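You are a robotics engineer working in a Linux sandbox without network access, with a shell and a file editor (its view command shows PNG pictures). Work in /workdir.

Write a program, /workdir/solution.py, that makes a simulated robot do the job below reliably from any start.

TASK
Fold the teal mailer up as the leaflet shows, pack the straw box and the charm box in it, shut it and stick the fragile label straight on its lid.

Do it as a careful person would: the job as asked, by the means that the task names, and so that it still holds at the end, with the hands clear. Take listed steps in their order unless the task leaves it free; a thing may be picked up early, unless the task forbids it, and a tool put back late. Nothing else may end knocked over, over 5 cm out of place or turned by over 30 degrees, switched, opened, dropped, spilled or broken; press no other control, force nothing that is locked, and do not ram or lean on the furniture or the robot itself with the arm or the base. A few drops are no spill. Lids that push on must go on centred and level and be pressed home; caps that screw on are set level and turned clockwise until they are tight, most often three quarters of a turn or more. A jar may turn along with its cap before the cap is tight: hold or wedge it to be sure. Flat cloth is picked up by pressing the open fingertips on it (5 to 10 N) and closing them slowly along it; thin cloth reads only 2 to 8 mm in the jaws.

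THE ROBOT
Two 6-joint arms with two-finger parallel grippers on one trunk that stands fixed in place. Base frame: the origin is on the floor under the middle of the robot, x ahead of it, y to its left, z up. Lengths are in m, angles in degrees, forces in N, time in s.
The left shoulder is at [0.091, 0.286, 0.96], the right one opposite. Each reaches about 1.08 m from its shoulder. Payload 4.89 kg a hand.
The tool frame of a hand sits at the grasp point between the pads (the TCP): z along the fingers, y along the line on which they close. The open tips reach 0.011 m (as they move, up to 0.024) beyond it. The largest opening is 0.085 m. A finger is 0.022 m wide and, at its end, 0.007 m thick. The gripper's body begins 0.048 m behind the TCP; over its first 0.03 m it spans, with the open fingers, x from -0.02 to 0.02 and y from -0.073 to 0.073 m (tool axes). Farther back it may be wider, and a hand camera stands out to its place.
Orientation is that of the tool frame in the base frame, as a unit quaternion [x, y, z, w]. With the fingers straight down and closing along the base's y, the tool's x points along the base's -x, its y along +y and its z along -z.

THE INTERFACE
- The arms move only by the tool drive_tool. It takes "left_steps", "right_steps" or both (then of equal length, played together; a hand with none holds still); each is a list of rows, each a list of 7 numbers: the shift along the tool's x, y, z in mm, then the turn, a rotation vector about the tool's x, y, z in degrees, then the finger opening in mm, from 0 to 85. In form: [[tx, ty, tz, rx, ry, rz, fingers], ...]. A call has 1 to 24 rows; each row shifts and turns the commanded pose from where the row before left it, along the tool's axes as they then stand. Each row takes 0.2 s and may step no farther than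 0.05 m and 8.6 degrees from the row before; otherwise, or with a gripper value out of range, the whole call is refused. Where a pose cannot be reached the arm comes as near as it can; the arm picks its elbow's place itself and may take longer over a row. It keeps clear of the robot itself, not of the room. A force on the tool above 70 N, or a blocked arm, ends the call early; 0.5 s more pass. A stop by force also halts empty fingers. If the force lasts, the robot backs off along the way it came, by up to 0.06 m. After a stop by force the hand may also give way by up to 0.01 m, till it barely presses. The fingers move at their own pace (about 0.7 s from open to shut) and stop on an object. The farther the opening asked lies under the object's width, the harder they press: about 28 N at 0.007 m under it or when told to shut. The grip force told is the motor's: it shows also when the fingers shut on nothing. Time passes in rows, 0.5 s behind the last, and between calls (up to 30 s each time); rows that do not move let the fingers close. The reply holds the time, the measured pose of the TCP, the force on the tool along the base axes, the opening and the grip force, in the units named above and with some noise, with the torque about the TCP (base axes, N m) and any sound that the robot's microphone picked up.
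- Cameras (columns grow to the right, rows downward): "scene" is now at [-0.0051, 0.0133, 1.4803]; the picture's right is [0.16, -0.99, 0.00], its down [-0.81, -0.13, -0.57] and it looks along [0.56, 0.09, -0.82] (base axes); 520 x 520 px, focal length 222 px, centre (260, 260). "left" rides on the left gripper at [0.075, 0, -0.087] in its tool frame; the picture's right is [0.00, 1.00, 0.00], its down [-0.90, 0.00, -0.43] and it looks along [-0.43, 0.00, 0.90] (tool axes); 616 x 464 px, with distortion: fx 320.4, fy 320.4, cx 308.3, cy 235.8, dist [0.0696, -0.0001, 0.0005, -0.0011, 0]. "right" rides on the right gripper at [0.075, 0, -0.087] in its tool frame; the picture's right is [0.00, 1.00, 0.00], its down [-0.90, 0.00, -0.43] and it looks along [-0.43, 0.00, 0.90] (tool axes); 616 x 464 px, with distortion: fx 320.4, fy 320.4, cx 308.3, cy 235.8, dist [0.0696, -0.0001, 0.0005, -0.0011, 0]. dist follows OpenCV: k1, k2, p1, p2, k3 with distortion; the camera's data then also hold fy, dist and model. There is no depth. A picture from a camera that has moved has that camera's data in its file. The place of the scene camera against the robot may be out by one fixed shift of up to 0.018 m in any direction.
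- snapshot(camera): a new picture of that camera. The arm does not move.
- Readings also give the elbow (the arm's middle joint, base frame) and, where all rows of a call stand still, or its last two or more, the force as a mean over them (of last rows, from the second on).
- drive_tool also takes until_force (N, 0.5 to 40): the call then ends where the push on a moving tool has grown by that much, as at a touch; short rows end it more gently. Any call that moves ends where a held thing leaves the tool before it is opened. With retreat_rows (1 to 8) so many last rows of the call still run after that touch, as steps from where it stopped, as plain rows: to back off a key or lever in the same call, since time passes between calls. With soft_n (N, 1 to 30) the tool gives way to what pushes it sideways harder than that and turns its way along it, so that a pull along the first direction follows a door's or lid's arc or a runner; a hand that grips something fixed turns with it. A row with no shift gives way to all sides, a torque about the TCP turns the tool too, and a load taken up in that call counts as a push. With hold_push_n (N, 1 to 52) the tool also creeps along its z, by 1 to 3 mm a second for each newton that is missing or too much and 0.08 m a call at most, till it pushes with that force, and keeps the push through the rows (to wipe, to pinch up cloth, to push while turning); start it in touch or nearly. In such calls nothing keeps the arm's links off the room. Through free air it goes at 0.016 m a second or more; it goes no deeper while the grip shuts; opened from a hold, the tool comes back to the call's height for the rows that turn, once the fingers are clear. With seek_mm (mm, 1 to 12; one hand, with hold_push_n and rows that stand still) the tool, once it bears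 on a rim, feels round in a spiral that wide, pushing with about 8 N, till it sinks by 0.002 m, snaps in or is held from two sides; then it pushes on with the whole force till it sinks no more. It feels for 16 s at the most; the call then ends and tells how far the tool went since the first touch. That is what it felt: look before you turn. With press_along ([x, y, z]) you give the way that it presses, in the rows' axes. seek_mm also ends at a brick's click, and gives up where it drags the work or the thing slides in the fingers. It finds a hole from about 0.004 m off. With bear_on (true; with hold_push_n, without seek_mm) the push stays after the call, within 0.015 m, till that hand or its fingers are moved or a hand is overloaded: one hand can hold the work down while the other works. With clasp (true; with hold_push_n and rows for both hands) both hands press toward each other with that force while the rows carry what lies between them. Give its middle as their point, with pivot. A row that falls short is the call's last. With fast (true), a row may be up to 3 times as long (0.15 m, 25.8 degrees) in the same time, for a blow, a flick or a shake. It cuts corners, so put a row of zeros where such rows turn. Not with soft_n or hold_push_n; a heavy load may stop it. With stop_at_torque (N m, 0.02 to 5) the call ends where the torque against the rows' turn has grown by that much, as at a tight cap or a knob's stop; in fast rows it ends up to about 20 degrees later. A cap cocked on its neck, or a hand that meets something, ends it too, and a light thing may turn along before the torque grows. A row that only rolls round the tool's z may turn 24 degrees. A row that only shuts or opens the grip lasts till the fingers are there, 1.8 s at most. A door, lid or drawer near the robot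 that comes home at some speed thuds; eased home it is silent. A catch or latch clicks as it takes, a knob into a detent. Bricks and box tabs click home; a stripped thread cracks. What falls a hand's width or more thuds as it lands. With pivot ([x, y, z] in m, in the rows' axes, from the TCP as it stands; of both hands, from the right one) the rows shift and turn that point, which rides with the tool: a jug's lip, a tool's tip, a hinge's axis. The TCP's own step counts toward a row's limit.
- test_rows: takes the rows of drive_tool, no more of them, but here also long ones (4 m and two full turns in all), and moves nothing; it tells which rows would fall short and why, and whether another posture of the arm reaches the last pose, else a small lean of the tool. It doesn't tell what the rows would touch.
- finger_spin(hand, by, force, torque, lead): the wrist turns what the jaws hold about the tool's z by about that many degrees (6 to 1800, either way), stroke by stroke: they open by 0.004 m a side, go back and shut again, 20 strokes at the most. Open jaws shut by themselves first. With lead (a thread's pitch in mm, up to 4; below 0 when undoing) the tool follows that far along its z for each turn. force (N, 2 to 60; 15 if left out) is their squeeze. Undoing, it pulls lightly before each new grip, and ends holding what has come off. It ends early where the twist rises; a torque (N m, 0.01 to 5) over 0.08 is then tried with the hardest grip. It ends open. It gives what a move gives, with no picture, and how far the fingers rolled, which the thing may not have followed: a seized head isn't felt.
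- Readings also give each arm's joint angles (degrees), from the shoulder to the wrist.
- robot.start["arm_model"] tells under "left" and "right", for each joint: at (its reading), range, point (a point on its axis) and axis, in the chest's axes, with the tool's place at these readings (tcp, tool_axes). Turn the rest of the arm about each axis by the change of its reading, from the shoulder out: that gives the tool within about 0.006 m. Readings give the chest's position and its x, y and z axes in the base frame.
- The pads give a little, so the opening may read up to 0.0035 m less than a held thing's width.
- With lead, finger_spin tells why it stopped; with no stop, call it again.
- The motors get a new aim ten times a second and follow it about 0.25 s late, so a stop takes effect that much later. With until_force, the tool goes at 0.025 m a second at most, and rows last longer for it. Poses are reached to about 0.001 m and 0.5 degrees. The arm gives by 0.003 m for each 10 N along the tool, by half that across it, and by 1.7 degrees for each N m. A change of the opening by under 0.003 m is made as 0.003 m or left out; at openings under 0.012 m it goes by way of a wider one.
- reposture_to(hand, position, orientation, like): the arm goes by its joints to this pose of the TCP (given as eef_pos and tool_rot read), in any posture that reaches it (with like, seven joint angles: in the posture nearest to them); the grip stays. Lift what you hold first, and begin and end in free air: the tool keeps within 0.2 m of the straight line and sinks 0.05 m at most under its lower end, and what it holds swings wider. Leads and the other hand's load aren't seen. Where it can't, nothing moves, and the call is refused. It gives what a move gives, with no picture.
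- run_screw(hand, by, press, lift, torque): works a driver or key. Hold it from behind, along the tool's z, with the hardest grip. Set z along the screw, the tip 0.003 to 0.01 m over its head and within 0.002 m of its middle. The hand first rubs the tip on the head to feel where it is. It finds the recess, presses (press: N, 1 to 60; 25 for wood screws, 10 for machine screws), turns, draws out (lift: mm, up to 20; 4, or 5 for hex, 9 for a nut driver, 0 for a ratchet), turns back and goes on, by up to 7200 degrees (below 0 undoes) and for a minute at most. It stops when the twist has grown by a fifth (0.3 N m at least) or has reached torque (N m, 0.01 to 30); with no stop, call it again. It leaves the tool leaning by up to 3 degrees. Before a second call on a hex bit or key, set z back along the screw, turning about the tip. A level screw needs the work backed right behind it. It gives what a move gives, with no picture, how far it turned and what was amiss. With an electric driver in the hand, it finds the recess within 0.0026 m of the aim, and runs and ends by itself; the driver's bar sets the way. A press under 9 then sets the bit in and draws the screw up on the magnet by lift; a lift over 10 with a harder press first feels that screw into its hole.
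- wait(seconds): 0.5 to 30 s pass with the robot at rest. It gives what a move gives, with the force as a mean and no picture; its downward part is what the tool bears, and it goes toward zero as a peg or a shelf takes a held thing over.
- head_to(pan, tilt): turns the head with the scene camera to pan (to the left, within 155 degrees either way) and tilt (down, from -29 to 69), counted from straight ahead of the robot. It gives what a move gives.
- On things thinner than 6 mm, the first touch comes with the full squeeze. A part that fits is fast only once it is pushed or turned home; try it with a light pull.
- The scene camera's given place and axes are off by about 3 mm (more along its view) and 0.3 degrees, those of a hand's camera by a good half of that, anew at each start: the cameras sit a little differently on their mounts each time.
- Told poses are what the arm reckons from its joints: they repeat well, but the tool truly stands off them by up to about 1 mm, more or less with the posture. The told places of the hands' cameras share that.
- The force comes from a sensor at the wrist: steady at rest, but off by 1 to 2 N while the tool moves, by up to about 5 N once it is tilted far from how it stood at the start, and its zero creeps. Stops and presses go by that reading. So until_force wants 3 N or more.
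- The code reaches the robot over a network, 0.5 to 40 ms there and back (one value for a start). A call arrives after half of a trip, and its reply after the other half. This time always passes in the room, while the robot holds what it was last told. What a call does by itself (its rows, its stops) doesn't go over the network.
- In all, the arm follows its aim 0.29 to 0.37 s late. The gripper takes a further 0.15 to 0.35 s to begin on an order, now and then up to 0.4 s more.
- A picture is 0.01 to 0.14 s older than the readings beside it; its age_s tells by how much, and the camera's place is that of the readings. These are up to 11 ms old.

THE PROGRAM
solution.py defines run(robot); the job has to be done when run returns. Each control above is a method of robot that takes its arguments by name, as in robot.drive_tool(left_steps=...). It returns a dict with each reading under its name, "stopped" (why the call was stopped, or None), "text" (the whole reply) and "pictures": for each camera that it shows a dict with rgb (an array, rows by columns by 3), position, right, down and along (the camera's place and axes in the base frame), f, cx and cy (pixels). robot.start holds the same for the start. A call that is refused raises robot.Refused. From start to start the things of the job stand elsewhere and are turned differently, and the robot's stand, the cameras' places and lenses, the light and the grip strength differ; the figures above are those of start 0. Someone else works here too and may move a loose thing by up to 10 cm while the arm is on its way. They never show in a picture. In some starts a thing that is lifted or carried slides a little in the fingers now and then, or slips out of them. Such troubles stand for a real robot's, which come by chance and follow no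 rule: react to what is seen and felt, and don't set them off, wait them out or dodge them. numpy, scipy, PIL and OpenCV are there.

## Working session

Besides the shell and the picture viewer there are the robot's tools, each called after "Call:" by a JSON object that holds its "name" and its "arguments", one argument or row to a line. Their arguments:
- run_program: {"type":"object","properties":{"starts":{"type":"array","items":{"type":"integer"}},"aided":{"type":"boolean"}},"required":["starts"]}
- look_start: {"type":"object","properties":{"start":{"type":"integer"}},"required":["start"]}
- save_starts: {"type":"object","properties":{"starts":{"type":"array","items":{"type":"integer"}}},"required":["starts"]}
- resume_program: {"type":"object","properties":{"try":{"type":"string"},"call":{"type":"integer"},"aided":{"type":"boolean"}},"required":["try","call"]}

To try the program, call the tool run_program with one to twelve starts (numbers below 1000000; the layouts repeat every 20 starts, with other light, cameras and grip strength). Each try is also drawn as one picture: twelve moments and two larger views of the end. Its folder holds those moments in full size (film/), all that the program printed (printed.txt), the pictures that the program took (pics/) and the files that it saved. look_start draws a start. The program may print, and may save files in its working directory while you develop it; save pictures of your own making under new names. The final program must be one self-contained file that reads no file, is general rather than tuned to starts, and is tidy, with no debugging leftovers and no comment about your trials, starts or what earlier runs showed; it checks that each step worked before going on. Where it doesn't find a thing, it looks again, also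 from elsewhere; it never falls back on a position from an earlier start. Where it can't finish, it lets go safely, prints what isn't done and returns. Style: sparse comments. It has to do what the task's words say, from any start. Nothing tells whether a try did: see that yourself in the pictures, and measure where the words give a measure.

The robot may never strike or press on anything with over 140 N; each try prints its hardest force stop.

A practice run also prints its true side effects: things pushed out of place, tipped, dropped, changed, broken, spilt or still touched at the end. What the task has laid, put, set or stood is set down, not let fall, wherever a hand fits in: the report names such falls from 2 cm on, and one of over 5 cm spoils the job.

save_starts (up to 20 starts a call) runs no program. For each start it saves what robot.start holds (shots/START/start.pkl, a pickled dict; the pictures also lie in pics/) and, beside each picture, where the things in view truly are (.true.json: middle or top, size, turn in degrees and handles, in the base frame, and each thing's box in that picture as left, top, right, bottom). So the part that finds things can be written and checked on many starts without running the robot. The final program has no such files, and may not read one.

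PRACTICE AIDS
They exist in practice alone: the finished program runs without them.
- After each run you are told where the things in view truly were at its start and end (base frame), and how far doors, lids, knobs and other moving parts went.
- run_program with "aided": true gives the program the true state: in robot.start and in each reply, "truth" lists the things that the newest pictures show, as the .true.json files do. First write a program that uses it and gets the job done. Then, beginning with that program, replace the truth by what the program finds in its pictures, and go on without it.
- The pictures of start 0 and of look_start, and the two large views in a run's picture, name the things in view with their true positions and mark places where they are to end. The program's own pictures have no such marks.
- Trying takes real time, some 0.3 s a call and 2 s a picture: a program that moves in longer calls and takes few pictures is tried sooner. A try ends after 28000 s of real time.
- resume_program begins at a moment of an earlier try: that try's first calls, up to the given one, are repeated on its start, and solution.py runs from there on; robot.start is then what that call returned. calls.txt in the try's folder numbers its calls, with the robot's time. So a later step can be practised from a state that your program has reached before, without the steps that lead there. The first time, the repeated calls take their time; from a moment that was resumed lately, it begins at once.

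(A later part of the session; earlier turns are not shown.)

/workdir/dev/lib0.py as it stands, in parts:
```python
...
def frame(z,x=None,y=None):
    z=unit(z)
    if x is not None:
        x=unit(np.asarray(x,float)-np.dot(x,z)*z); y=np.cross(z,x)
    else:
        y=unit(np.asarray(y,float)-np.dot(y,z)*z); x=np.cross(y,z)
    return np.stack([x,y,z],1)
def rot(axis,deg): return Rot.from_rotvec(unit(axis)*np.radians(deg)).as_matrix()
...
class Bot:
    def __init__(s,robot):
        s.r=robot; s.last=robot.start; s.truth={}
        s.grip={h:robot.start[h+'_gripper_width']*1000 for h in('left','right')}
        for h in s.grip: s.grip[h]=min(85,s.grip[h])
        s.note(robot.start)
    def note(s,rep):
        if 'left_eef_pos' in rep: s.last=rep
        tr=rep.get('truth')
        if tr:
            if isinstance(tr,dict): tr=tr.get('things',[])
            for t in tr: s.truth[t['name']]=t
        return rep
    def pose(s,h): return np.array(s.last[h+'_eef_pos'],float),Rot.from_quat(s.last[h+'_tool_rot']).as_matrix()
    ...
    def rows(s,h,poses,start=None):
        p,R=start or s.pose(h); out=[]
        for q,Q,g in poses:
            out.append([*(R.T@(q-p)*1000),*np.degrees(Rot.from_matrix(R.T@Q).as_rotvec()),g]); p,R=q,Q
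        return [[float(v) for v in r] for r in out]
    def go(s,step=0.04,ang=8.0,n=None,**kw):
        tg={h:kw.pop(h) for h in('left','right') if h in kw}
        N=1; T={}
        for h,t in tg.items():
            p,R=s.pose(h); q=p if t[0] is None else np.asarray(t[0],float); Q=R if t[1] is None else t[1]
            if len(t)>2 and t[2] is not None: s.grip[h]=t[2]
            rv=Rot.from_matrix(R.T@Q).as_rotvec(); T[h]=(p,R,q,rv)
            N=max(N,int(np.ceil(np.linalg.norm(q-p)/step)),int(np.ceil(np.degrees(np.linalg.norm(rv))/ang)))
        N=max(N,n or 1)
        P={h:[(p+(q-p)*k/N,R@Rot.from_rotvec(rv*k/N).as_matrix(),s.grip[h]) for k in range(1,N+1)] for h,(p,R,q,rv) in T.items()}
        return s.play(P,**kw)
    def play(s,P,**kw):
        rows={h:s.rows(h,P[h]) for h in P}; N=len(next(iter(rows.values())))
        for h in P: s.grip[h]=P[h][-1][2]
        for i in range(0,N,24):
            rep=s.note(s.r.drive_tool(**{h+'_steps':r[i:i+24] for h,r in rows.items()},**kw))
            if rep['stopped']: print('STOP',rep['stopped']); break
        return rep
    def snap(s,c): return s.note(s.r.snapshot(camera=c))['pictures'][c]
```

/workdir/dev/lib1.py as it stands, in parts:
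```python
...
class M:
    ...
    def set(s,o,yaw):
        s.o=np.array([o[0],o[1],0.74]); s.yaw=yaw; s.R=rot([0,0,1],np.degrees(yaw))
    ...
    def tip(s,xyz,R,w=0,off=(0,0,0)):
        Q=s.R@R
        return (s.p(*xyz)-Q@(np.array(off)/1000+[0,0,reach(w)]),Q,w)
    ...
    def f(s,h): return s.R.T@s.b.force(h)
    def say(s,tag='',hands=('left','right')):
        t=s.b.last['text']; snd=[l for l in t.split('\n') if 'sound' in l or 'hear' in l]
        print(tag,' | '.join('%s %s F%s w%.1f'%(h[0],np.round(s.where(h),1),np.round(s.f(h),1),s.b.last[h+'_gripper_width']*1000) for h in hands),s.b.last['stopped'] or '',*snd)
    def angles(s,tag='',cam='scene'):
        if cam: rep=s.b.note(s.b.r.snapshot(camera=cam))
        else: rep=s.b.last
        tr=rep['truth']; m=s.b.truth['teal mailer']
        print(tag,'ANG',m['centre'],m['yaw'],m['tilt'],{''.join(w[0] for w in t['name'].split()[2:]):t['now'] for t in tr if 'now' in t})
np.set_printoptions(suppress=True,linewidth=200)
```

```bash
cd /workdir; cat $(ls -d runs/* | tail -1)/printed.txt
```

```text
over l [-75.3   9.6  80.1] F[-1.3  0.9  0.7] w0.0 | r [  75.  -152.2   60.6] F[0.  0.4 0.9] w0.0 
near l [-74.4  10.2  13.6] F[-0.9  0.6 -0.1] w0.0 | r [  74.7 -151.9    7.8] F[ 0.2 -0.2  0. ] w0.0 
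press l [-74.5  10.7   3.5] F[ 2.1 -1.2  6.8] w0.0 | r [  74.9 -151.9    8. ] F[0.  0.3 0.2] w0.0 
clock: 5.7
left_eef_pos: [0.6196, 0.1212, 0.7644]
left_tool_rot: [-0.034, 0.965, -0.26, 0.009]
left_ft_force: [-1.0, -2.2, 6.8]
left_moment: [-0.09, 0.03, -0.05]
left_gripper_width: 0.0
left_gripper_force: 27.8
left_joint angles: [4.4, 37.3, 0.0, 111.0, 153.2, 60.2, 9.7]
left_elbow: [0.3161, 0.3931, 1.298]
right_eef_pos: [0.4687, -0.0515, 0.7722]
right_tool_rot: [-0.036, 0.999, 0.003, 0.0]
right_ft_force: [0.3, 0.0, 0.2]
right_moment: [0.01, 0.05, -0.03]
right_gripper_width: 0.0
right_gripper_force: 24.3
right_joint angles: [27.8, 28.8, 0.0, 115.5, 144.4, 89.7, 23.7]
right_elbow: [0.2381, -0.3181, 1.3321]
left joints allow a turn about the tool's z of: [180.0, -160.0]
chest position: [-0.0, 0.0002, 0.96]
chest axes: [[1.0, 0.0, 0.0002], [0.0, 1.0, 0.0001], [-0.0002, -0.0001, 1.0]]
head pan, tilt: [6.1, 53.6]
w l [-74.6  10.8   3.5] F[ 2.2 -1.   6.8] w0.0 | r [  74.9 -151.9    8. ] F[0.1 0.2 0. ] w0.0 
STOP stopped in row 11 (right hand): the force on the tool changed by as much as was asked; the commanded pose now lies on the row's line, as far along as the tool got
touch l [-74.7  10.8   4. ] F[-0.2 -0.2  1.8] w0.0 | r [  75.3 -152.2   -0.2] F[-0.3  0.3  0. ] w0.0 stopped in row 11 (right hand): the force on the tool changed by as much as was asked; the commanded pose now lies on the row's line, as far along as the tool got
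w l [-74.7  10.8   4. ] F[0.  0.  1.9] w0.0 | r [  75.3 -152.2   -0.2] F[-0.  -0.4  0.2] w0.0 
up l [-74.7  10.8   4. ] F[-0.1  0.3  2.2] w0.0 | r [  74.  -151.3    0.8] F[ 0.2 -0.  -0.3] w0.0 
in l [-74.7  10.8   4. ] F[-0.3  0.   1.9] w0.0 | r [  75.6 -146.3    0.8] F[ 0.1 -0.9 -0.3] w0.0 
in l [-74.7  10.8   4. ] F[0.2 0.1 2.1] w0.0 | r [  74.7 -144.5   -0.2] F[ 0.2 -0.2 -0.2] w0.0 
in l [-74.7  10.8   4. ] F[-0.5  0.1  2.2] w0.0 | r [  75.3 -142.6    0.8] F[ 0.1 -0.6 -0.5] w0.0 
in l [-74.7  10.8   4. ] F[-0.4  0.3  1.9] w0.0 | r [  74.6 -142.2    1.1] F[-0.6 -0.1 -0.2] w0.0 
in l [-74.8  10.8   4. ] F[-0.9  0.8  2.4] w0.0 | r [  75.3 -140.7    0.7] F[ 0.  -1.2  0.1] w0.0 
arc 3 l [-74.8  10.8   4. ] F[-0.7  0.9  1.8] w0.0 | r [  74.8 -140.8    4.1] F[ 0.7 -0.2 -0.5] w0.0 
 ANG [0.616, 0.034, 0.741] -85.0 0 {'low': 0.0, 'rfe': -0.0, 'fw': 0.0, 'lwt': -0.0, 'lbe': 0.0, 'lfe': 0.0, 'bw': -0.0, 'liw': -0.0, 'row': -0.0, 'rwt': -0.0, 'llw': 0.0}
arc 6 l [-74.8  10.8   4. ] F[-0.6  0.5  2. ] w0.0 | r [  75.9 -140.7    7.3] F[ 0.1 -0.1 -0.6] w0.0 
 ANG [0.616, 0.034, 0.741] -85.0 0 {'low': 0.0, 'rfe': -0.0, 'fw': 0.0, 'lwt': -0.0, 'lbe': 0.0, 'lfe': 0.0, 'bw': -0.0, 'liw': -0.0, 'row': -0.0, 'rwt': -0.0, 'llw': 0.0}
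arc 10 l [-74.8  10.8   4. ] F[-0.7  0.5  1.7] w0.0 | r [  74.3 -140.7   11. ] F[ 0.3  0.5 -1. ] w0.0 
 ANG [0.616, 0.034, 0.741] -85.0 0 {'low': 0.0, 'rfe': -0.0, 'fw': 0.0, 'lwt': -0.0, 'lbe': 0.0, 'lfe': 0.0, 'bw': -0.0, 'liw': -0.0, 'row': -0.0, 'rwt': -0.0, 'llw': 0.0}
arc 20 l [-74.8  10.8   4. ] F[-0.8  0.4  1.9] w0.0 | r [  74.6 -136.5   22.8] F[-0.2 -0.1 -0.8] w0.0 
 ANG [0.616, 0.034, 0.741] -85.0 0 {'low': 0.0, 'rfe': -0.0, 'lwt': -0.0, 'fw': 0.0, 'lbe': 0.0, 'lfe': 0.0, 'bw': 0.0, 'liw': -0.0, 'row': -0.0, 'rwt': -0.0, 'llw': 0.0}
arc 30 l [-74.8  10.8   4. ] F[-0.7  0.4  2.3] w0.0 | r [  75.5 -132.5   32.8] F[-0.  -0.5 -0.6] w0.0 
 ANG [0.616, 0.034, 0.741] -85.0 0 {'low': 0.0, 'rfe': -0.0, 'lwt': -0.0, 'fw': 0.0, 'lbe': 0.0, 'lfe': 0.0, 'bw': 0.0, 'liw': -0.0, 'row': -0.0, 'rwt': -0.0, 'llw': 0.0}
arc 45 l [-74.8  10.8   4. ] F[-0.9  0.2  1.7] w0.0 | r [  74.9 -122.8   45.5] F[-0.6 -0.8 -0.5] w0.0 
 ANG [0.616, 0.034, 0.741] -85.0 0 {'low': 0.0, 'lwt': -0.0, 'rfe': 0.0, 'lbe': 0.0, 'fw': 0.0, 'lfe': 0.0, 'bw': 0.0, 'liw': -0.0, 'row': 0.0, 'rwt': -0.0, 'llw': 0.0}
arc 60 l [-74.8  10.8   4. ] F[-0.7  0.2  2.3] w0.0 | r [  74.4 -109.7   55.6] F[ 0.1 -1.1 -0.3] w0.0 
 ANG [0.616, 0.034, 0.741] -85.0 0 {'low': 0.0, 'lwt': -0.0, 'rfe': 0.0, 'lbe': 0.0, 'fw': 0.0, 'lfe': 0.0, 'bw': 0.0, 'liw': -0.0, 'row': 0.0, 'rwt': -0.0, 'llw': 0.0}
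 ANG [0.616, 0.034, 0.741] -85.0 0 {'low': 0.0, 'lwt': -0.0, 'rfe': 0.0, 'lbe': 0.0, 'fw': 0.0, 'lfe': 0.0, 'bw': 0.0, 'liw': -0.0, 'row': 0.0, 'rwt': -0.0, 'llw': 0.0}
off l [-74.8  10.8   4. ] F[-0.5  0.3  2.4] w0.0 | r [  74.6 -159.9   70.1] F[ 0.4  0.7 -0.1] w0.0 
 ANG [0.616, 0.034, 0.741] -85.0 0 {'low': 0.0, 'lwt': -0.0, 'lbe': 0.0, 'lfe': 0.0, 'bw': 0.0, 'liw': -0.0, 'rfe': 0.0, 'fw': 0.0, 'llw': 0.0, 'row': 0.0, 'l': -0.0}
 ANG [0.616, 0.034, 0.741] -85.0 0 {'low': 0.0, 'lwt': -0.0, 'lbe': 0.0, 'lfe': 0.0, 'bw': 0.0, 'liw': -0.0, 'rfe': 0.0, 'fw': 0.0, 'llw': 0.0, 'row': 0.0, 'l': -0.0}
```

```bash
cd /workdir; python3 -c "import mujoco; print(mujoco.__version__)"; python3 -c "import cv2,scipy,numpy; print(cv2.__version__,scipy.__version__,numpy.__version__)"
python3 - <<'E'
s=open('dev/lib0.py').read()
s=s.replace("""        s.note(robot.start)
""","""        s.note(robot.start)
        s.cmd={h:s.pose(h) for h in s.grip}
""")
s=s.replace("p,R=start or s.pose(h); out=[]","p,R=start or s.cmd[h]; out=[]")
s=s.replace("p,R=s.pose(h); q=p if","p,R=s.cmd[h]; q=p if")
s=s.replace("""            if rep['stopped']: print('STOP',rep['stopped']); break
""","""            if rep['stopped'] or 'hold_push_n' in kw or 'soft_n' in kw:
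                if rep['stopped']: print('STOP',rep['stopped'])
                for h in (s.cmd if rep['stopped'] else P): s.cmd[h]=s.pose(h)
                if rep['stopped']: break
            else:
                for h in P: s.cmd[h]=P[h][min(i+24,N)-1][:2]
            for l in rep['text'].split('\\n'):
                if not l.startswith(('clock','left_','right_','chest','head','left joints','right joints')): print('   >>',l)
""")
open('dev/lib0.py','w').write(s)
s=open('dev/lib1.py').read()
s=s.replace("s.b.last['stopped'] or '',*snd","'STOPPED' if s.b.last['stopped'] else ''")
s=s.replace("for t in tr if 'now' in t}","for t in tr if 'now' in t and abs(t['now'])>0.5}")
open('dev/lib1.py','w').write(s)
E
cat > dev/e2.py <<'E'
def run(robot):
    b=Bot(robot); m=M(b); m.set([0.615,0.034],np.radians(-85.6))
    RL=rot([0,1,0],-30)@frame([0,0,-1],x=[0,-1,0])
    RR=frame([0,0,-1],x=[0,-1,0])
    b.go(left=m.tip((-15,10,80),RL),right=m.tip((90,-152,60),RR)); m.say('over')
    b.go(left=m.tip((-15,10,10),RL),right=m.tip((90,-152,8),RR)); m.say('near')
    for z in (6,4,2,0,-1,-2):
        b.go(left=m.tip((-15,10,z),RL)); m.say('press %g'%z)
    for z in (3,2,1,0,-1,0.5):
        b.go(right=m.tip((90,-152,z),RR)); m.say('touch %g'%z)
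    for y in (-146,-144,-143,-142,-141,-140,-139):
        b.go(right=m.tip((90,y,0.5),RR)); m.say('in %g'%y)
        if m.f('right')[1]<-6: break
    r=-(y+11)-66.5
    for a in (3,6,10,20,30,45,60):
        t=np.radians(a)
        b.go(right=m.tip((90,-66.5-r*np.cos(t)-11,0.5+r*np.sin(t)),RR),step=0.003); m.say('arc %d'%a); m.angles(cam=None)
    m.angles(); b.snap('right')
    b.go(right=m.tip((90,-160,70),RR),step=0.01); m.say('off'); m.angles(); b.snap('right')
    b.note(robot.wait(seconds=5)); m.angles()
E
cat > build.sh <<'E'
#!/bin/bash
cd /workdir; cat "$@" > solution.py; python3 -m py_compile solution.py
E
cat > last.sh <<'E'
#!/bin/bash
cd /workdir; d=$(ls -d runs/* | sort -V | tail -1); echo $d; cat $d/printed.txt
E
chmod +x *.sh; ./build.sh dev/lib0.py dev/lib1.py dev/e2.py
```

```text
3.10.0
4.12.0 1.16.1 2.3.5
```

Call:
{"name": "run_program", "arguments": {
  "starts": [10],
  "aided": true
}}

```text
start 10: the program ran to its end; ended at 37 s after 35 calls; force stops 0; side effects: order box is still touched; picture: runs/005_start10/film.png
truly, at the start (base frame, m): teal mailer middle [0.615, 0.034, 0.741], turned -86.0 degrees; straw box middle [0.575, 0.396, 0.749], turned -69.0 degrees; teal mailer inside top [0.619, 0.034, 0.743], turned -86.0 degrees; charm box middle [0.681, 0.387, 0.75], turned -96.0 degrees; fragile label middle [0.612, -0.296, 0.815], turned -103.0 degrees; teal mailer right front ear middle [0.528, -0.108, 0.741], turned to -0.0 degrees (shut 90.0, open 0.0); teal mailer right wall top middle [0.629, -0.142, 0.741], turned to 0.0 degrees (shut 90.0, open 0.0); teal mailer right outer wall middle [0.626, -0.107, 0.741], turned to 0.0 degrees (shut 90.0, open 0.0); teal mailer right inner wall middle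 [0.631, -0.178, 0.741], turned to 0.0 degrees (shut 90.0, open 0.0); label feeder middle [0.649, -0.305, 0.777], turned -103.0 degrees; teal mailer front wall middle [0.517, 0.026, 0.741], turned to 0.0 degrees (shut 90.0, open 0.0); teal mailer right back ear middle [0.723, -0.093, 0.741], turned to 0.0 degrees (shut 90.0, open 0.0); teal mailer left front ear middle [0.507, 0.161, 0.741], turned to -0.0 degrees (shut 90.0, open 0.0); teal mailer left inner wall middle [0.599, 0.246, 0.741], turned to 0.0 degrees (shut 90.0, open 0.0); teal mailer left wall top middle [0.602, 0.21, 0.741], turned to 0.0 degrees (shut 90.0, open 0.0); teal mailer left outer wall middle [0.604, 0.175, 0.741], turned to 0.0 degrees (shut 90.0, open 0.0)
truly, at the end (base frame, m): teal mailer middle [0.617, 0.034, 0.741], turned -85.0 degrees; straw box middle [0.575, 0.396, 0.749], turned -69.0 degrees; teal mailer inside top [0.621, 0.035, 0.743], turned -85.0 degrees; charm box middle [0.681, 0.387, 0.75], turned -96.0 degrees; fragile label middle [0.612, -0.296, 0.815], turned -103.0 degrees; teal mailer back wall middle [0.716, 0.043, 0.741], turned to 0.0 degrees (shut 90.0, open 0.0); teal mailer front wall middle [0.519, 0.025, 0.742], turned to 1.2 degrees (shut 90.0, open 0.0); teal mailer left outer wall middle [0.604, 0.175, 0.742], turned to 0.0 degrees (shut 90.0, open 0.0); teal mailer right front ear middle [0.532, -0.109, 0.742], turned to 0.0 degrees (shut 90.0, open 0.0); teal mailer left back ear middle [0.702, 0.177, 0.742], turned to 0.0 degrees (shut 90.0, open 0.0); teal mailer left wall top middle [0.601, 0.21, 0.742], turned to -0.0 degrees (shut 90.0, open 0.0); teal mailer left front ear middle [0.508, 0.16, 0.742], turned to 0.0 degrees (shut 90.0, open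 0.0); teal mailer right outer wall middle [0.629, -0.106, 0.741], turned to 0.0 degrees (shut 90.0, open 0.0); teal mailer right back ear middle [0.726, -0.092, 0.742], turned to 0.0 degrees (shut 90.0, open 0.0); teal mailer left inner wall middle [0.598, 0.246, 0.742], turned to -0.0 degrees (shut 90.0, open 0.0); teal mailer lid middle [0.813, 0.052, 0.741], turned to -0.0 degrees (shut 90.0, open 0.0)
truly, parts that move: teal mailer right front ear turns from 90 (shut) to 0 (open) degrees: -0 at the start, -0 to -0 on the way, 0 at the end; teal mailer right wall top turns from 90 (shut) to 0 (open) degrees: 0 at the start, 0 to 0 on the way, -0 at the end; teal mailer right outer wall turns from 90 (shut) to 0 (open) degrees: 0 at the start, 0 to 0 on the way, 0 at the end; teal mailer right inner wall turns from 90 (shut) to 0 (open) degrees: 0 at the start, 0 to 0 on the way, -0 at the end; teal mailer front wall turns from 90 (shut) to 0 (open) degrees: 0 at the start, 0 to 1.7 on the way, 1.2 at the end; teal mailer right back ear turns from 90 (shut) to 0 (open) degrees: 0 at the start, 0 to 0 on the way, 0 at the end; teal mailer left front ear turns from 90 (shut) to 0 (open) degrees: -0 at the start, -0 to -0 on the way, 0 at the end; teal mailer left inner wall turns from 90 (shut) to 0 (open) degrees: 0 at the start, 0 to 0 on the way, -0 at the end
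-2.3 11.4] w0.0 | r [  90.2 -151.3    2.2] F[-0.2  0.   0.1] w0.0 
touch 1 l [-14.8  10.2   3. ] F[-1.3 -2.3 11.4] w0.0 | r [  90.1 -151.6    1.2] F[ 0.2 -0.3 -0.2] w0.0 
touch 0 l [-14.8  10.2   3. ] F[-1.2 -2.2 11.3] w0.0 | r [  90.1 -152.2   -0.2] F[ 0.1 -0.1  0. ] w0.0 
touch -1 l [-14.8  10.3   3. ] F[-1.3 -2.3 11.4] w0.0 | r [  90.1 -152.2   -0.3] F[0.4 0.1 2.7] w0.0 
touch 0.5 l [-14.8  10.3   3. ] F[-1.2 -2.2 11.5] w0.0 | r [  90.2 -152.5   -0.3] F[ 0.4 -0.   0.4] w0.0 
in -146 l [-14.8  10.3   3. ] F[-1.1 -2.3 11.5] w0.0 | r [  89.9 -146.1    0.3] F[-0.8 -0.4 -0.3] w0.0 
in -144 l [-14.8  10.3   3. ] F[-1.2 -1.7 11.7] w0.0 | r [  89.7 -144.1    0.2] F[-0.1 -1.2  0. ] w0.0 
in -143 l [-14.8  10.3   3. ] F[-1.2 -1.9 11.1] w0.0 | r [  90.  -143.3    0.6] F[-0.  -0.3  0.1] w0.0 
in -142 l [-14.8  10.3   3. ] F[-1.3 -1.8 10.8] w0.0 | r [  89.8 -142.4    0.4] F[-0.3 -0.4  0.1] w0.0 
in -141 l [-14.8  10.3   3. ] F[-1.  -1.6 11.5] w0.0 | r [  89.8 -142.     0.5] F[-0.5 -2.   0.3] w0.0 
in -140 l [-15.1  11.    2.7] F[-1.8 -0.9 11.5] w0.0 | r [  89.6 -140.3    0.1] F[ 0.2 -3.2  0.9] w0.0 
in -139 l [-15.2  11.2   2.8] F[-1.5  0.2 11.1] w0.0 | r [  89.9 -139.6    0.4] F[ 0.3 -3.7 -0.1] w0.0 
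arc 3 l [-15.2  11.4   2.8] F[-1.7  0.2 11.2] w0.0 | r [  89.8 -139.3    2.7] F[ 0.6 -2.7 -0.1] w0.0 
 ANG [0.617, 0.034, 0.741] -85.0 0 {'fw': 1.7}
arc 6 l [-15.1  11.4   2.8] F[-1.4  0.6 10.9] w0.0 | r [  89.9 -138.2    6.3] F[ 0.4 -0.5 -0.5] w0.0 
 ANG [0.617, 0.034, 0.741] -85.0 0 {'fw': 1.2}
arc 10 l [-15.1  11.4   2.8] F[-1.8  0.6 11.1] w0.0 | r [  89.9 -137.9   10.7] F[ 0.1 -0.2 -0.5] w0.0 
 ANG [0.617, 0.034, 0.741] -85.0 0 {'fw': 1.2}
arc 20 l [-15.1  11.4   2.8] F[-1.7  0.5 10.8] w0.0 | r [  89.7 -135.6   21.5] F[-0.1  0.3 -0.1] w0.0 
 ANG [0.617, 0.034, 0.741] -85.0 0 {'fw': 1.2}
arc 30 l [-15.1  11.4   2.8] F[-1.8  0.2 11.1] w0.0 | r [  89.6 -131.    31.1] F[-0.1 -0.5 -0.1] w0.0 
 ANG [0.617, 0.034, 0.741] -85.0 0 {'fw': 1.2}
arc 45 l [-15.1  11.4   2.8] F[-1.7  0.3 11.3] w0.0 | r [  90.3 -121.6   43.6] F[-0.1 -0.2 -0.3] w0.0 
 ANG [0.617, 0.034, 0.741] -85.0 0 {'fw': 1.2}
arc 60 l [-15.1  11.4   2.8] F[-1.5  0.5 11.1] w0.0 | r [  90.1 -108.8   52.8] F[-0.1 -0.6 -0.3] w0.0 
 ANG [0.617, 0.034, 0.741] -85.0 0 {'fw': 1.2}
 ANG [0.617, 0.034, 0.741] -85.0 0 {'fw': 1.2}
off l [-15.1  11.4   2.8] F[-1.7  0.8 10.7] w0.0 | r [  89.7 -160.5   69.3] F[-0.2  0.6 -0.5] w0.0 
 ANG [0.617, 0.034, 0.741] -85.0 0 {'fw': 1.2}
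 ANG [0.617, 0.034, 0.741] -85.0 0 {'fw': 1.2}
```

```bash
cd /workdir; ./last.sh
```

```text
runs/005_start10
over l [-14.9  10.   80. ] F[-0.4  1.   0.7] w0.0 | r [  90.3 -152.2   59.8] F[-0.  -0.1  0.4] w0.0 
near l [-14.8  10.4  10.6] F[-0.5  0.2  0.3] w0.0 | r [  90.1 -151.7    8.1] F[-0.1  0.  -0.1] w0.0 
press 6 l [-14.7  10.4   6.2] F[-0.4  0.2  0.1] w0.0 | r [  90.2 -151.8    8.1] F[ 0.2 -0.2  0.1] w0.0 
press 4 l [-15.1  10.3   4. ] F[-0.9 -0.   0.3] w0.0 | r [  90.2 -151.8    8.1] F[ 0.1 -0.1  0.1] w0.0 
press 2 l [-15.   10.4   3.5] F[-0.9 -0.6  3.7] w0.0 | r [  90.2 -151.9    8.2] F[-0.1  0.   0. ] w0.0 
press 0 l [-14.8  10.2   3.4] F[-0.9 -1.5  7.1] w0.0 | r [  90.2 -151.9    8.2] F[ 0.2 -0.1  0.1] w0.0 
press -1 l [-14.8  10.2   3.2] F[-1.4 -1.9  9.4] w0.0 | r [  90.2 -152.     8.2] F[-0.  -0.1  0.1] w0.0 
press -2 l [-14.8  10.2   3. ] F[-1.4 -2.3 11.3] w0.0 | r [  90.2 -152.     8.3] F[-0.2  0.   0.1] w0.0 
touch 3 l [-14.8  10.2   3. ] F[-1.4 -2.6 11.6] w0.0 | r [  90.1 -152.4    3.1] F[ 0.3 -0.1  0.6] w0.0 
touch 2 l [-14.8  10.2   3. ] F[-0.9 -2.3 11.4] w0.0 | r [  90.2 -151.3    2.2] F[-0.2  0.   0.1] w0.0 
touch 1 l [-14.8  10.2   3. ] F[-1.3 -2.3 11.4] w0.0 | r [  90.1 -151.6    1.2] F[ 0.2 -0.3 -0.2] w0.0 
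touch 0 l [-14.8  10.2   3. ] F[-1.2 -2.2 11.3] w0.0 | r [  90.1 -152.2   -0.2] F[ 0.1 -0.1  0. ] w0.0 
touch -1 l [-14.8  10.3   3. ] F[-1.3 -2.3 11.4] w0.0 | r [  90.1 -152.2   -0.3] F[0.4 0.1 2.7] w0.0 
touch 0.5 l [-14.8  10.3   3. ] F[-1.2 -2.2 11.5] w0.0 | r [  90.2 -152.5   -0.3] F[ 0.4 -0.   0.4] w0.0 
in -146 l [-14.8  10.3   3. ] F[-1.1 -2.3 11.5] w0.0 | r [  89.9 -146.1    0.3] F[-0.8 -0.4 -0.3] w0.0 
in -144 l [-14.8  10.3   3. ] F[-1.2 -1.7 11.7] w0.0 | r [  89.7 -144.1    0.2] F[-0.1 -1.2  0. ] w0.0 
in -143 l [-14.8  10.3   3. ] F[-1.2 -1.9 11.1] w0.0 | r [  90.  -143.3    0.6] F[-0.  -0.3  0.1] w0.0 
in -142 l [-14.8  10.3   3. ] F[-1.3 -1.8 10.8] w0.0 | r [  89.8 -142.4    0.4] F[-0.3 -0.4  0.1] w0.0 
in -141 l [-14.8  10.3   3. ] F[-1.  -1.6 11.5] w0.0 | r [  89.8 -142.     0.5] F[-0.5 -2.   0.3] w0.0 
in -140 l [-15.1  11.    2.7] F[-1.8 -0.9 11.5] w0.0 | r [  89.6 -140.3    0.1] F[ 0.2 -3.2  0.9] w0.0 
in -139 l [-15.2  11.2   2.8] F[-1.5  0.2 11.1] w0.0 | r [  89.9 -139.6    0.4] F[ 0.3 -3.7 -0.1] w0.0 
arc 3 l [-15.2  11.4   2.8] F[-1.7  0.2 11.2] w0.0 | r [  89.8 -139.3    2.7] F[ 0.6 -2.7 -0.1] w0.0 
 ANG [0.617, 0.034, 0.741] -85.0 0 {'fw': 1.7}
arc 6 l [-15.1  11.4   2.8] F[-1.4  0.6 10.9] w0.0 | r [  89.9 -138.2    6.3] F[ 0.4 -0.5 -0.5] w0.0 
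 ANG [0.617, 0.034, 0.741] -85.0 0 {'fw': 1.2}
arc 10 l [-15.1  11.4   2.8] F[-1.8  0.6 11.1] w0.0 | r [  89.9 -137.9   10.7] F[ 0.1 -0.2 -0.5] w0.0 
 ANG [0.617, 0.034, 0.741] -85.0 0 {'fw': 1.2}
arc 20 l [-15.1  11.4   2.8] F[-1.7  0.5 10.8] w0.0 | r [  89.7 -135.6   21.5] F[-0.1  0.3 -0.1] w0.0 
 ANG [0.617, 0.034, 0.741] -85.0 0 {'fw': 1.2}
arc 30 l [-15.1  11.4   2.8] F[-1.8  0.2 11.1] w0.0 | r [  89.6 -131.    31.1] F[-0.1 -0.5 -0.1] w0.0 
 ANG [0.617, 0.034, 0.741] -85.0 0 {'fw': 1.2}
arc 45 l [-15.1  11.4   2.8] F[-1.7  0.3 11.3] w0.0 | r [  90.3 -121.6   43.6] F[-0.1 -0.2 -0.3] w0.0 
 ANG [0.617, 0.034, 0.741] -85.0 0 {'fw': 1.2}
arc 60 l [-15.1  11.4   2.8] F[-1.5  0.5 11.1] w0.0 | r [  90.1 -108.8   52.8] F[-0.1 -0.6 -0.3] w0.0 
 ANG [0.617, 0.034, 0.741] -85.0 0 {'fw': 1.2}
 ANG [0.617, 0.034, 0.741] -85.0 0 {'fw': 1.2}
off l [-15.1  11.4   2.8] F[-1.7  0.8 10.7] w0.0 | r [  89.7 -160.5   69.3] F[-0.2  0.6 -0.5] w0.0 
 ANG [0.617, 0.034, 0.741] -85.0 0 {'fw': 1.2}
 ANG [0.617, 0.034, 0.741] -85.0 0 {'fw': 1.2}
```

```bash
cd /workdir; cat > dev/e2.py <<'E'
def run(robot):
    b=Bot(robot); m=M(b); m.set([0.615,0.034],np.radians(-85.6))
    RL=rot([1,0,0],-15)@frame([0,0,-1],x=[0,1,0]) 
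    RL=rot([1,0,0],-20)@frame([0,0,-1],x=[0,-1,0])
    RR=frame([0,0,-1],x=[0,-1,0])
    b.go(left=m.tip((-10,45,80),RL,85),right=m.tip((40,-152,60),RR)); m.say('over')
    b.go(left=m.tip((-10,45,10),RL,85),right=m.tip((40,-152,8),RR)); m.say('near')
    for z in (6,2,0,-2,-4,-6):
        b.go(left=m.tip((-10,45,z),RL,85)); m.say('press %g'%z)
    b.go(right=m.tip((40,-152,0.3),RR)); m.say('touch')
    for y in (-144,-142,-140,-139,-138,-137):
        b.go(right=m.tip((40,y,0.3),RR)); m.say('in %g'%y)
        if m.f('right')[1]<-8: break
    r=-(y+11)-66.5
    for a in (3,6,10,20,30,45,60):
        t=np.radians(a)
        b.go(right=m.tip((40,-66.5-r*np.cos(t)-11,0.3+r*np.sin(t)),RR),step=0.003); m.say('arc %d'%a); m.angles(cam=None)
    m.angles(); b.snap('right')
    b.go(right=m.tip((40,-160,60),RR),step=0.01); m.say('off'); m.angles(); b.snap('right')
    b.note(robot.wait(seconds=5)); m.angles()
E
./build.sh dev/lib0.py dev/lib1.py dev/e2.py
```

```text
(no output)
```

Call:
{"name": "run_program", "arguments": {
  "starts": [10],
  "aided": true
}}

```text
start 10: the program ran to its end; ended at 32 s after 29 calls; force stops 0; side effects: order box is still touched; picture: runs/006_start10/film.png
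truly, at the start (base frame, m): teal mailer middle [0.615, 0.034, 0.741], turned -86.0 degrees; straw box middle [0.575, 0.396, 0.749], turned -69.0 degrees; teal mailer inside top [0.619, 0.034, 0.743], turned -86.0 degrees; charm box middle [0.681, 0.387, 0.75], turned -96.0 degrees; fragile label middle [0.612, -0.296, 0.815], turned -103.0 degrees; teal mailer right front ear middle [0.528, -0.108, 0.741], turned to -0.0 degrees (shut 90.0, open 0.0); teal mailer right wall top middle [0.629, -0.142, 0.741], turned to 0.0 degrees (shut 90.0, open 0.0); teal mailer right outer wall middle [0.626, -0.107, 0.741], turned to 0.0 degrees (shut 90.0, open 0.0); teal mailer right inner wall middle [0.631, -0.178, 0.741], turned to 0.0 degrees (shut 90.0, open 0.0); label feeder middle [0.649, -0.305, 0.777], turned -103.0 degrees; teal mailer front wall middle [0.517, 0.026, 0.741], turned to 0.0 degrees (shut 90.0, open 0.0); teal mailer right back ear middle [0.723, -0.093, 0.741], turned to 0.0 degrees (shut 90.0, open 0.0); teal mailer left front ear middle [0.507, 0.161, 0.741], turned to -0.0 degrees (shut 90.0, open 0.0); teal mailer left inner wall middle [0.599, 0.246, 0.741], turned to 0.0 degrees (shut 90.0, open 0.0); teal mailer left wall top middle [0.602, 0.21, 0.741], turned to 0.0 degrees (shut 90.0, open 0.0); teal mailer left outer wall middle [0.604, 0.175, 0.741], turned to 0.0 degrees (shut 90.0, open 0.0)
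truly, at the end (base frame, m): teal mailer middle [0.618, 0.034, 0.741], turned -85.0 degrees; straw box middle [0.575, 0.396, 0.749], turned -69.0 degrees; teal mailer inside top [0.622, 0.034, 0.743], turned -85.0 degrees; charm box middle [0.681, 0.387, 0.75], turned -96.0 degrees; fragile label middle [0.612, -0.296, 0.815], turned -103.0 degrees; teal mailer back wall middle [0.717, 0.042, 0.741], turned to 0.0 degrees (shut 90.0, open 0.0); teal mailer front wall middle [0.519, 0.026, 0.742], turned to 0.4 degrees (shut 90.0, open 0.0); teal mailer left back ear middle [0.704, 0.176, 0.742], turned to 0.0 degrees (shut 90.0, open 0.0); teal mailer left outer wall middle [0.606, 0.175, 0.742], turned to 0.3 degrees (shut 90.0, open 0.0); teal mailer right front ear middle [0.531, -0.108, 0.742], turned to 0.0 degrees (shut 90.0, open 0.0); teal mailer lid middle [0.814, 0.05, 0.742], turned to -0.0 degrees (shut 90.0, open 0.0); teal mailer right back ear middle [0.726, -0.093, 0.742], turned to 0.0 degrees (shut 90.0, open 0.0); teal mailer right outer wall middle [0.629, -0.107, 0.742], turned to 0.0 degrees (shut 90.0, open 0.0); teal mailer left wall top middle [0.604, 0.21, 0.742], turned to -0.0 degrees (shut 90.0, open 0.0); teal mailer left lid wing middle [0.805, 0.171, 0.742], turned to 0.0 degrees (shut 90.0, open 0.0); teal mailer right wall top middle [0.632, -0.142, 0.742], turned to -0.0 degrees (shut 90.0, open 0.0)
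truly, parts that move: teal mailer right front ear turns from 90 (shut) to 0 (open) degrees: -0 at the start, -0 to -0 on the way, 0 at the end; teal mailer right wall top turns from 90 (shut) to 0 (open) degrees: 0 at the start, 0 to 0 on the way, -0 at the end; teal mailer right outer wall turns from 90 (shut) to 0 (open) degrees: 0 at the start, 0 to 0 on the way, 0 at the end; teal mailer right inner wall turns from 90 (shut) to 0 (open) degrees: 0 at the start, 0 to 0 on the way, 0 at the end; teal mailer front wall turns from 90 (shut) to 0 (open) degrees: 0 at the start, 0 to 4.7 on the way, 0.4 at the end; teal mailer right back ear turns from 90 (shut) to 0 (open) degrees: 0 at the start, 0 to 0 on the way, 0 at the end; teal mailer left front ear turns from 90 (shut) to 0 (open) degrees: -0 at the start, -0 to -0 on the way, 0 at the end; teal mailer left inner wall turns from 90 (shut) to 0 (open) degrees: 0 at the start, 0 to 0 on the way, 0 at the end
[  39.4 -151.6    7.4] F[ 0.4  0.2 -0.4] w0.0 
press 2 l [-10.1  45.1   5.1] F[ 0.  -2.2  8. ] w85.6 | r [  39.4 -151.7    7.5] F[ 0.   0.  -0.1] w0.0 
press 0 l [-10.   45.1   4.9] F[-1.3 -4.  12.7] w85.6 | r [  39.4 -151.8    7.5] F[ 0.3 -0.1  0. ] w0.0 
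press -2 l [-10.   45.1   4.7] F[-2.3 -5.3 17.9] w85.6 | r [  39.4 -151.9    7.6] F[ 0.4  0.2 -0.2] w0.0 
press -4 l [-10.   45.1   4.7] F[-0.1 -6.8 22. ] w85.6 | r [  39.4 -152.     7.7] F[ 0.1  0.2 -0.2] w0.0 
press -6 l [-10.   45.1   4.6] F[-1.  -8.2 27.6] w85.6 | r [  39.6 -152.1    8. ] F[ 0.1 -0.  -0.2] w0.0 
touch l [-10.   45.2   4.6] F[-0.9 -8.7 27.5] w85.6 | r [  40.3 -152.7    0.3] F[ 0.6 -0.1  0.4] w0.0 
in -144 l [-10.   45.2   4.6] F[-1.3 -8.6 27.4] w85.6 | r [  40.1 -144.     0.7] F[-0.6 -1.1 -0.2] w0.0 
in -142 l [-10.   45.2   4.6] F[-1.  -7.9 26.8] w85.6 | r [  40.  -141.9    0.4] F[ 0.3 -0.3  0.2] w0.0 
in -140 l [-10.   45.4   4.6] F[-0.9 -7.3 26.9] w85.6 | r [  40.2 -141.6    0.5] F[ 0.6 -3.8  0.1] w0.0 
in -139 l [-9.7 46.1  4.4] F[-0.3 -5.1 27.1] w85.6 | r [  40.2 -140.9    0.1] F[ 0.5 -4.9  0.2] w0.0 
in -138 l [-9.7 46.4  4.4] F[-0.7 -4.  26.1] w85.6 | r [  40.4 -140.5    0.1] F[ 1.5 -6.7  0.2] w0.0 
in -137 l [-9.8 47.2  4.7] F[ 0.2 -2.  25.1] w85.6 | r [  40.4 -139.4    0.1] F[ 0.4 -8.4  1. ] w0.0 
arc 3 l [-9.9 47.4  4.7] F[ 0.2 -1.6 24.8] w85.6 | r [  40.2 -139.4    2.5] F[ 2.8 -7.  -1.1] w0.0 
 ANG [0.618, 0.034, 0.742] -85.0 0 {'fw': 2.0}
arc 6 l [-9.9 47.5  4.7] F[ 0.4 -1.2 24.8] w85.6 | r [  40.5 -139.     5.8] F[ 0.3 -6.4 -2. ] w0.0 
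 ANG [0.618, 0.034, 0.742] -85.0 0 {'fw': 4.7}
arc 10 l [-9.9 47.6  4.7] F[ 0.4 -1.5 24.7] w85.6 | r [  40.3 -136.    11.2] F[-0.2 -0.3 -0.8] w0.0 
 ANG [0.618, 0.034, 0.741] -85.0 0 {}
arc 20 l [-9.9 47.6  4.7] F[ 0.5 -1.3 24.8] w85.6 | r [  40.2 -133.6   20.6] F[ 0.6 -0.  -0.5] w0.0 
 ANG [0.618, 0.034, 0.741] -85.0 0 {}
arc 30 l [-9.9 47.6  4.7] F[ 0.4 -1.8 25.2] w85.6 | r [  40.  -129.2   30. ] F[ 0.5 -0.2 -0.5] w0.0 
 ANG [0.618, 0.034, 0.741] -85.0 0 {}
arc 45 l [-9.9 47.6  4.7] F[ 0.1 -1.3 24.9] w85.6 | r [  39.8 -119.7   42.6] F[ 0.1  0.3 -0.6] w0.0 
 ANG [0.618, 0.034, 0.741] -85.0 0 {}
arc 60 l [-9.9 47.6  4.7] F[ 0.5 -1.2 25.2] w85.6 | r [  39.7 -106.5   52.6] F[ 0.3 -0.5 -0.1] w0.0 
 ANG [0.618, 0.034, 0.741] -85.0 0 {}
 ANG [0.618, 0.034, 0.741] -85.0 0 {}
off l [-9.9 47.6  4.7] F[ 0.5 -1.  24.6] w85.6 | r [  39.8 -159.8   60.7] F[ 0.2  0.6 -0.1] w0.0 
 ANG [0.618, 0.034, 0.741] -85.0 0 {}
 ANG [0.618, 0.034, 0.741] -85.0 0 {}
```

```bash
cd /workdir; ./last.sh
```

```text
runs/006_start10
over l [-10.   44.7  79.8] F[0.8 0.4 0.9] w85.2 | r [  39.6 -152.    59.7] F[-0.5 -0.2  0.3] w0.0 
near l [-10.1  45.   10.4] F[ 0.6 -0.1  0.8] w85.2 | r [  39.3 -151.6    7.4] F[ 0.1 -0.1 -0.4] w0.0 
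press 6 l [-10.1  45.1   6.3] F[ 1.  -0.5  0.8] w85.2 | r [  39.4 -151.6    7.4] F[ 0.4  0.2 -0.4] w0.0 
press 2 l [-10.1  45.1   5.1] F[ 0.  -2.2  8. ] w85.6 | r [  39.4 -151.7    7.5] F[ 0.   0.  -0.1] w0.0 
press 0 l [-10.   45.1   4.9] F[-1.3 -4.  12.7] w85.6 | r [  39.4 -151.8    7.5] F[ 0.3 -0.1  0. ] w0.0 
press -2 l [-10.   45.1   4.7] F[-2.3 -5.3 17.9] w85.6 | r [  39.4 -151.9    7.6] F[ 0.4  0.2 -0.2] w0.0 
press -4 l [-10.   45.1   4.7] F[-0.1 -6.8 22. ] w85.6 | r [  39.4 -152.     7.7] F[ 0.1  0.2 -0.2] w0.0 
press -6 l [-10.   45.1   4.6] F[-1.  -8.2 27.6] w85.6 | r [  39.6 -152.1    8. ] F[ 0.1 -0.  -0.2] w0.0 
touch l [-10.   45.2   4.6] F[-0.9 -8.7 27.5] w85.6 | r [  40.3 -152.7    0.3] F[ 0.6 -0.1  0.4] w0.0 
in -144 l [-10.   45.2   4.6] F[-1.3 -8.6 27.4] w85.6 | r [  40.1 -144.     0.7] F[-0.6 -1.1 -0.2] w0.0 
in -142 l [-10.   45.2   4.6] F[-1.  -7.9 26.8] w85.6 | r [  40.  -141.9    0.4] F[ 0.3 -0.3  0.2] w0.0 
in -140 l [-10.   45.4   4.6] F[-0.9 -7.3 26.9] w85.6 | r [  40.2 -141.6    0.5] F[ 0.6 -3.8  0.1] w0.0 
in -139 l [-9.7 46.1  4.4] F[-0.3 -5.1 27.1] w85.6 | r [  40.2 -140.9    0.1] F[ 0.5 -4.9  0.2] w0.0 
in -138 l [-9.7 46.4  4.4] F[-0.7 -4.  26.1] w85.6 | r [  40.4 -140.5    0.1] F[ 1.5 -6.7  0.2] w0.0 
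in -137 l [-9.8 47.2  4.7] F[ 0.2 -2.  25.1] w85.6 | r [  40.4 -139.4    0.1] F[ 0.4 -8.4  1. ] w0.0 
arc 3 l [-9.9 47.4  4.7] F[ 0.2 -1.6 24.8] w85.6 | r [  40.2 -139.4    2.5] F[ 2.8 -7.  -1.1] w0.0 
 ANG [0.618, 0.034, 0.742] -85.0 0 {'fw': 2.0}
arc 6 l [-9.9 47.5  4.7] F[ 0.4 -1.2 24.8] w85.6 | r [  40.5 -139.     5.8] F[ 0.3 -6.4 -2. ] w0.0 
 ANG [0.618, 0.034, 0.742] -85.0 0 {'fw': 4.7}
arc 10 l [-9.9 47.6  4.7] F[ 0.4 -1.5 24.7] w85.6 | r [  40.3 -136.    11.2] F[-0.2 -0.3 -0.8] w0.0 
 ANG [0.618, 0.034, 0.741] -85.0 0 {}
arc 20 l [-9.9 47.6  4.7] F[ 0.5 -1.3 24.8] w85.6 | r [  40.2 -133.6   20.6] F[ 0.6 -0.  -0.5] w0.0 
 ANG [0.618, 0.034, 0.741] -85.0 0 {}
arc 30 l [-9.9 47.6  4.7] F[ 0.4 -1.8 25.2] w85.6 | r [  40.  -129.2   30. ] F[ 0.5 -0.2 -0.5] w0.0 
 ANG [0.618, 0.034, 0.741] -85.0 0 {}
arc 45 l [-9.9 47.6  4.7] F[ 0.1 -1.3 24.9] w85.6 | r [  39.8 -119.7   42.6] F[ 0.1  0.3 -0.6] w0.0 
 ANG [0.618, 0.034, 0.741] -85.0 0 {}
arc 60 l [-9.9 47.6  4.7] F[ 0.5 -1.2 25.2] w85.6 | r [  39.7 -106.5   52.6] F[ 0.3 -0.5 -0.1] w0.0 
 ANG [0.618, 0.034, 0.741] -85.0 0 {}
 ANG [0.618, 0.034, 0.741] -85.0 0 {}
off l [-9.9 47.6  4.7] F[ 0.5 -1.  24.6] w85.6 | r [  39.8 -159.8   60.7] F[ 0.2  0.6 -0.1] w0.0 
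 ANG [0.618, 0.034, 0.741] -85.0 0 {}
 ANG [0.618, 0.034, 0.741] -85.0 0 {}
```

```bash
cd /workdir; cat > dev/e2.py <<'E'
def run(robot):
    b=Bot(robot); m=M(b); m.set([0.615,0.034],np.radians(-85.6))
    RL=rot([1,0,0],-20)@frame([0,0,-1],x=[0,-1,0])
    RR=frame([0,0,-1],x=[0,-1,0])
    b.go(left=m.tip((-10,45,80),RL,85),right=m.tip((40,-152,60),RR)); m.say('over')
    b.go(left=m.tip((-10,45,10),RL,85),right=m.tip((40,-152,8),RR)); m.say('near')
    b.go(left=m.tip((-10,45,5),RL,85))
    b.go(left=m.tip((-10,37,-9),RL,85),step=0.004); m.say('press')
    b.go(right=m.tip((40,-152,0.0),RR)); m.say('touch')
    for y in (-143,-141,-139,-138,-137,-136,-135,-134,-133):
        b.go(right=m.tip((40,y,0.0),RR)); m.say('in %g'%y)
        if m.f('right')[1]<-15: break
    r=-(y+11)-66.5
    for a in (3,6,8,10,13,16,20,30,45,60):
        t=np.radians(a)
        b.go(right=m.tip((40,-66.5-r*np.cos(t)-11,0.0+r*np.sin(t)),RR),step=0.003); m.say('arc %d'%a); m.angles(cam=None)
    m.angles(); b.snap('right')
    b.go(right=m.tip((40,-160,60),RR),step=0.01); m.say('off'); m.angles(); b.snap('right')
    b.note(robot.wait(seconds=5)); m.angles()
E
./build.sh dev/lib0.py dev/lib1.py dev/e2.py
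```

```text
(no output)
```

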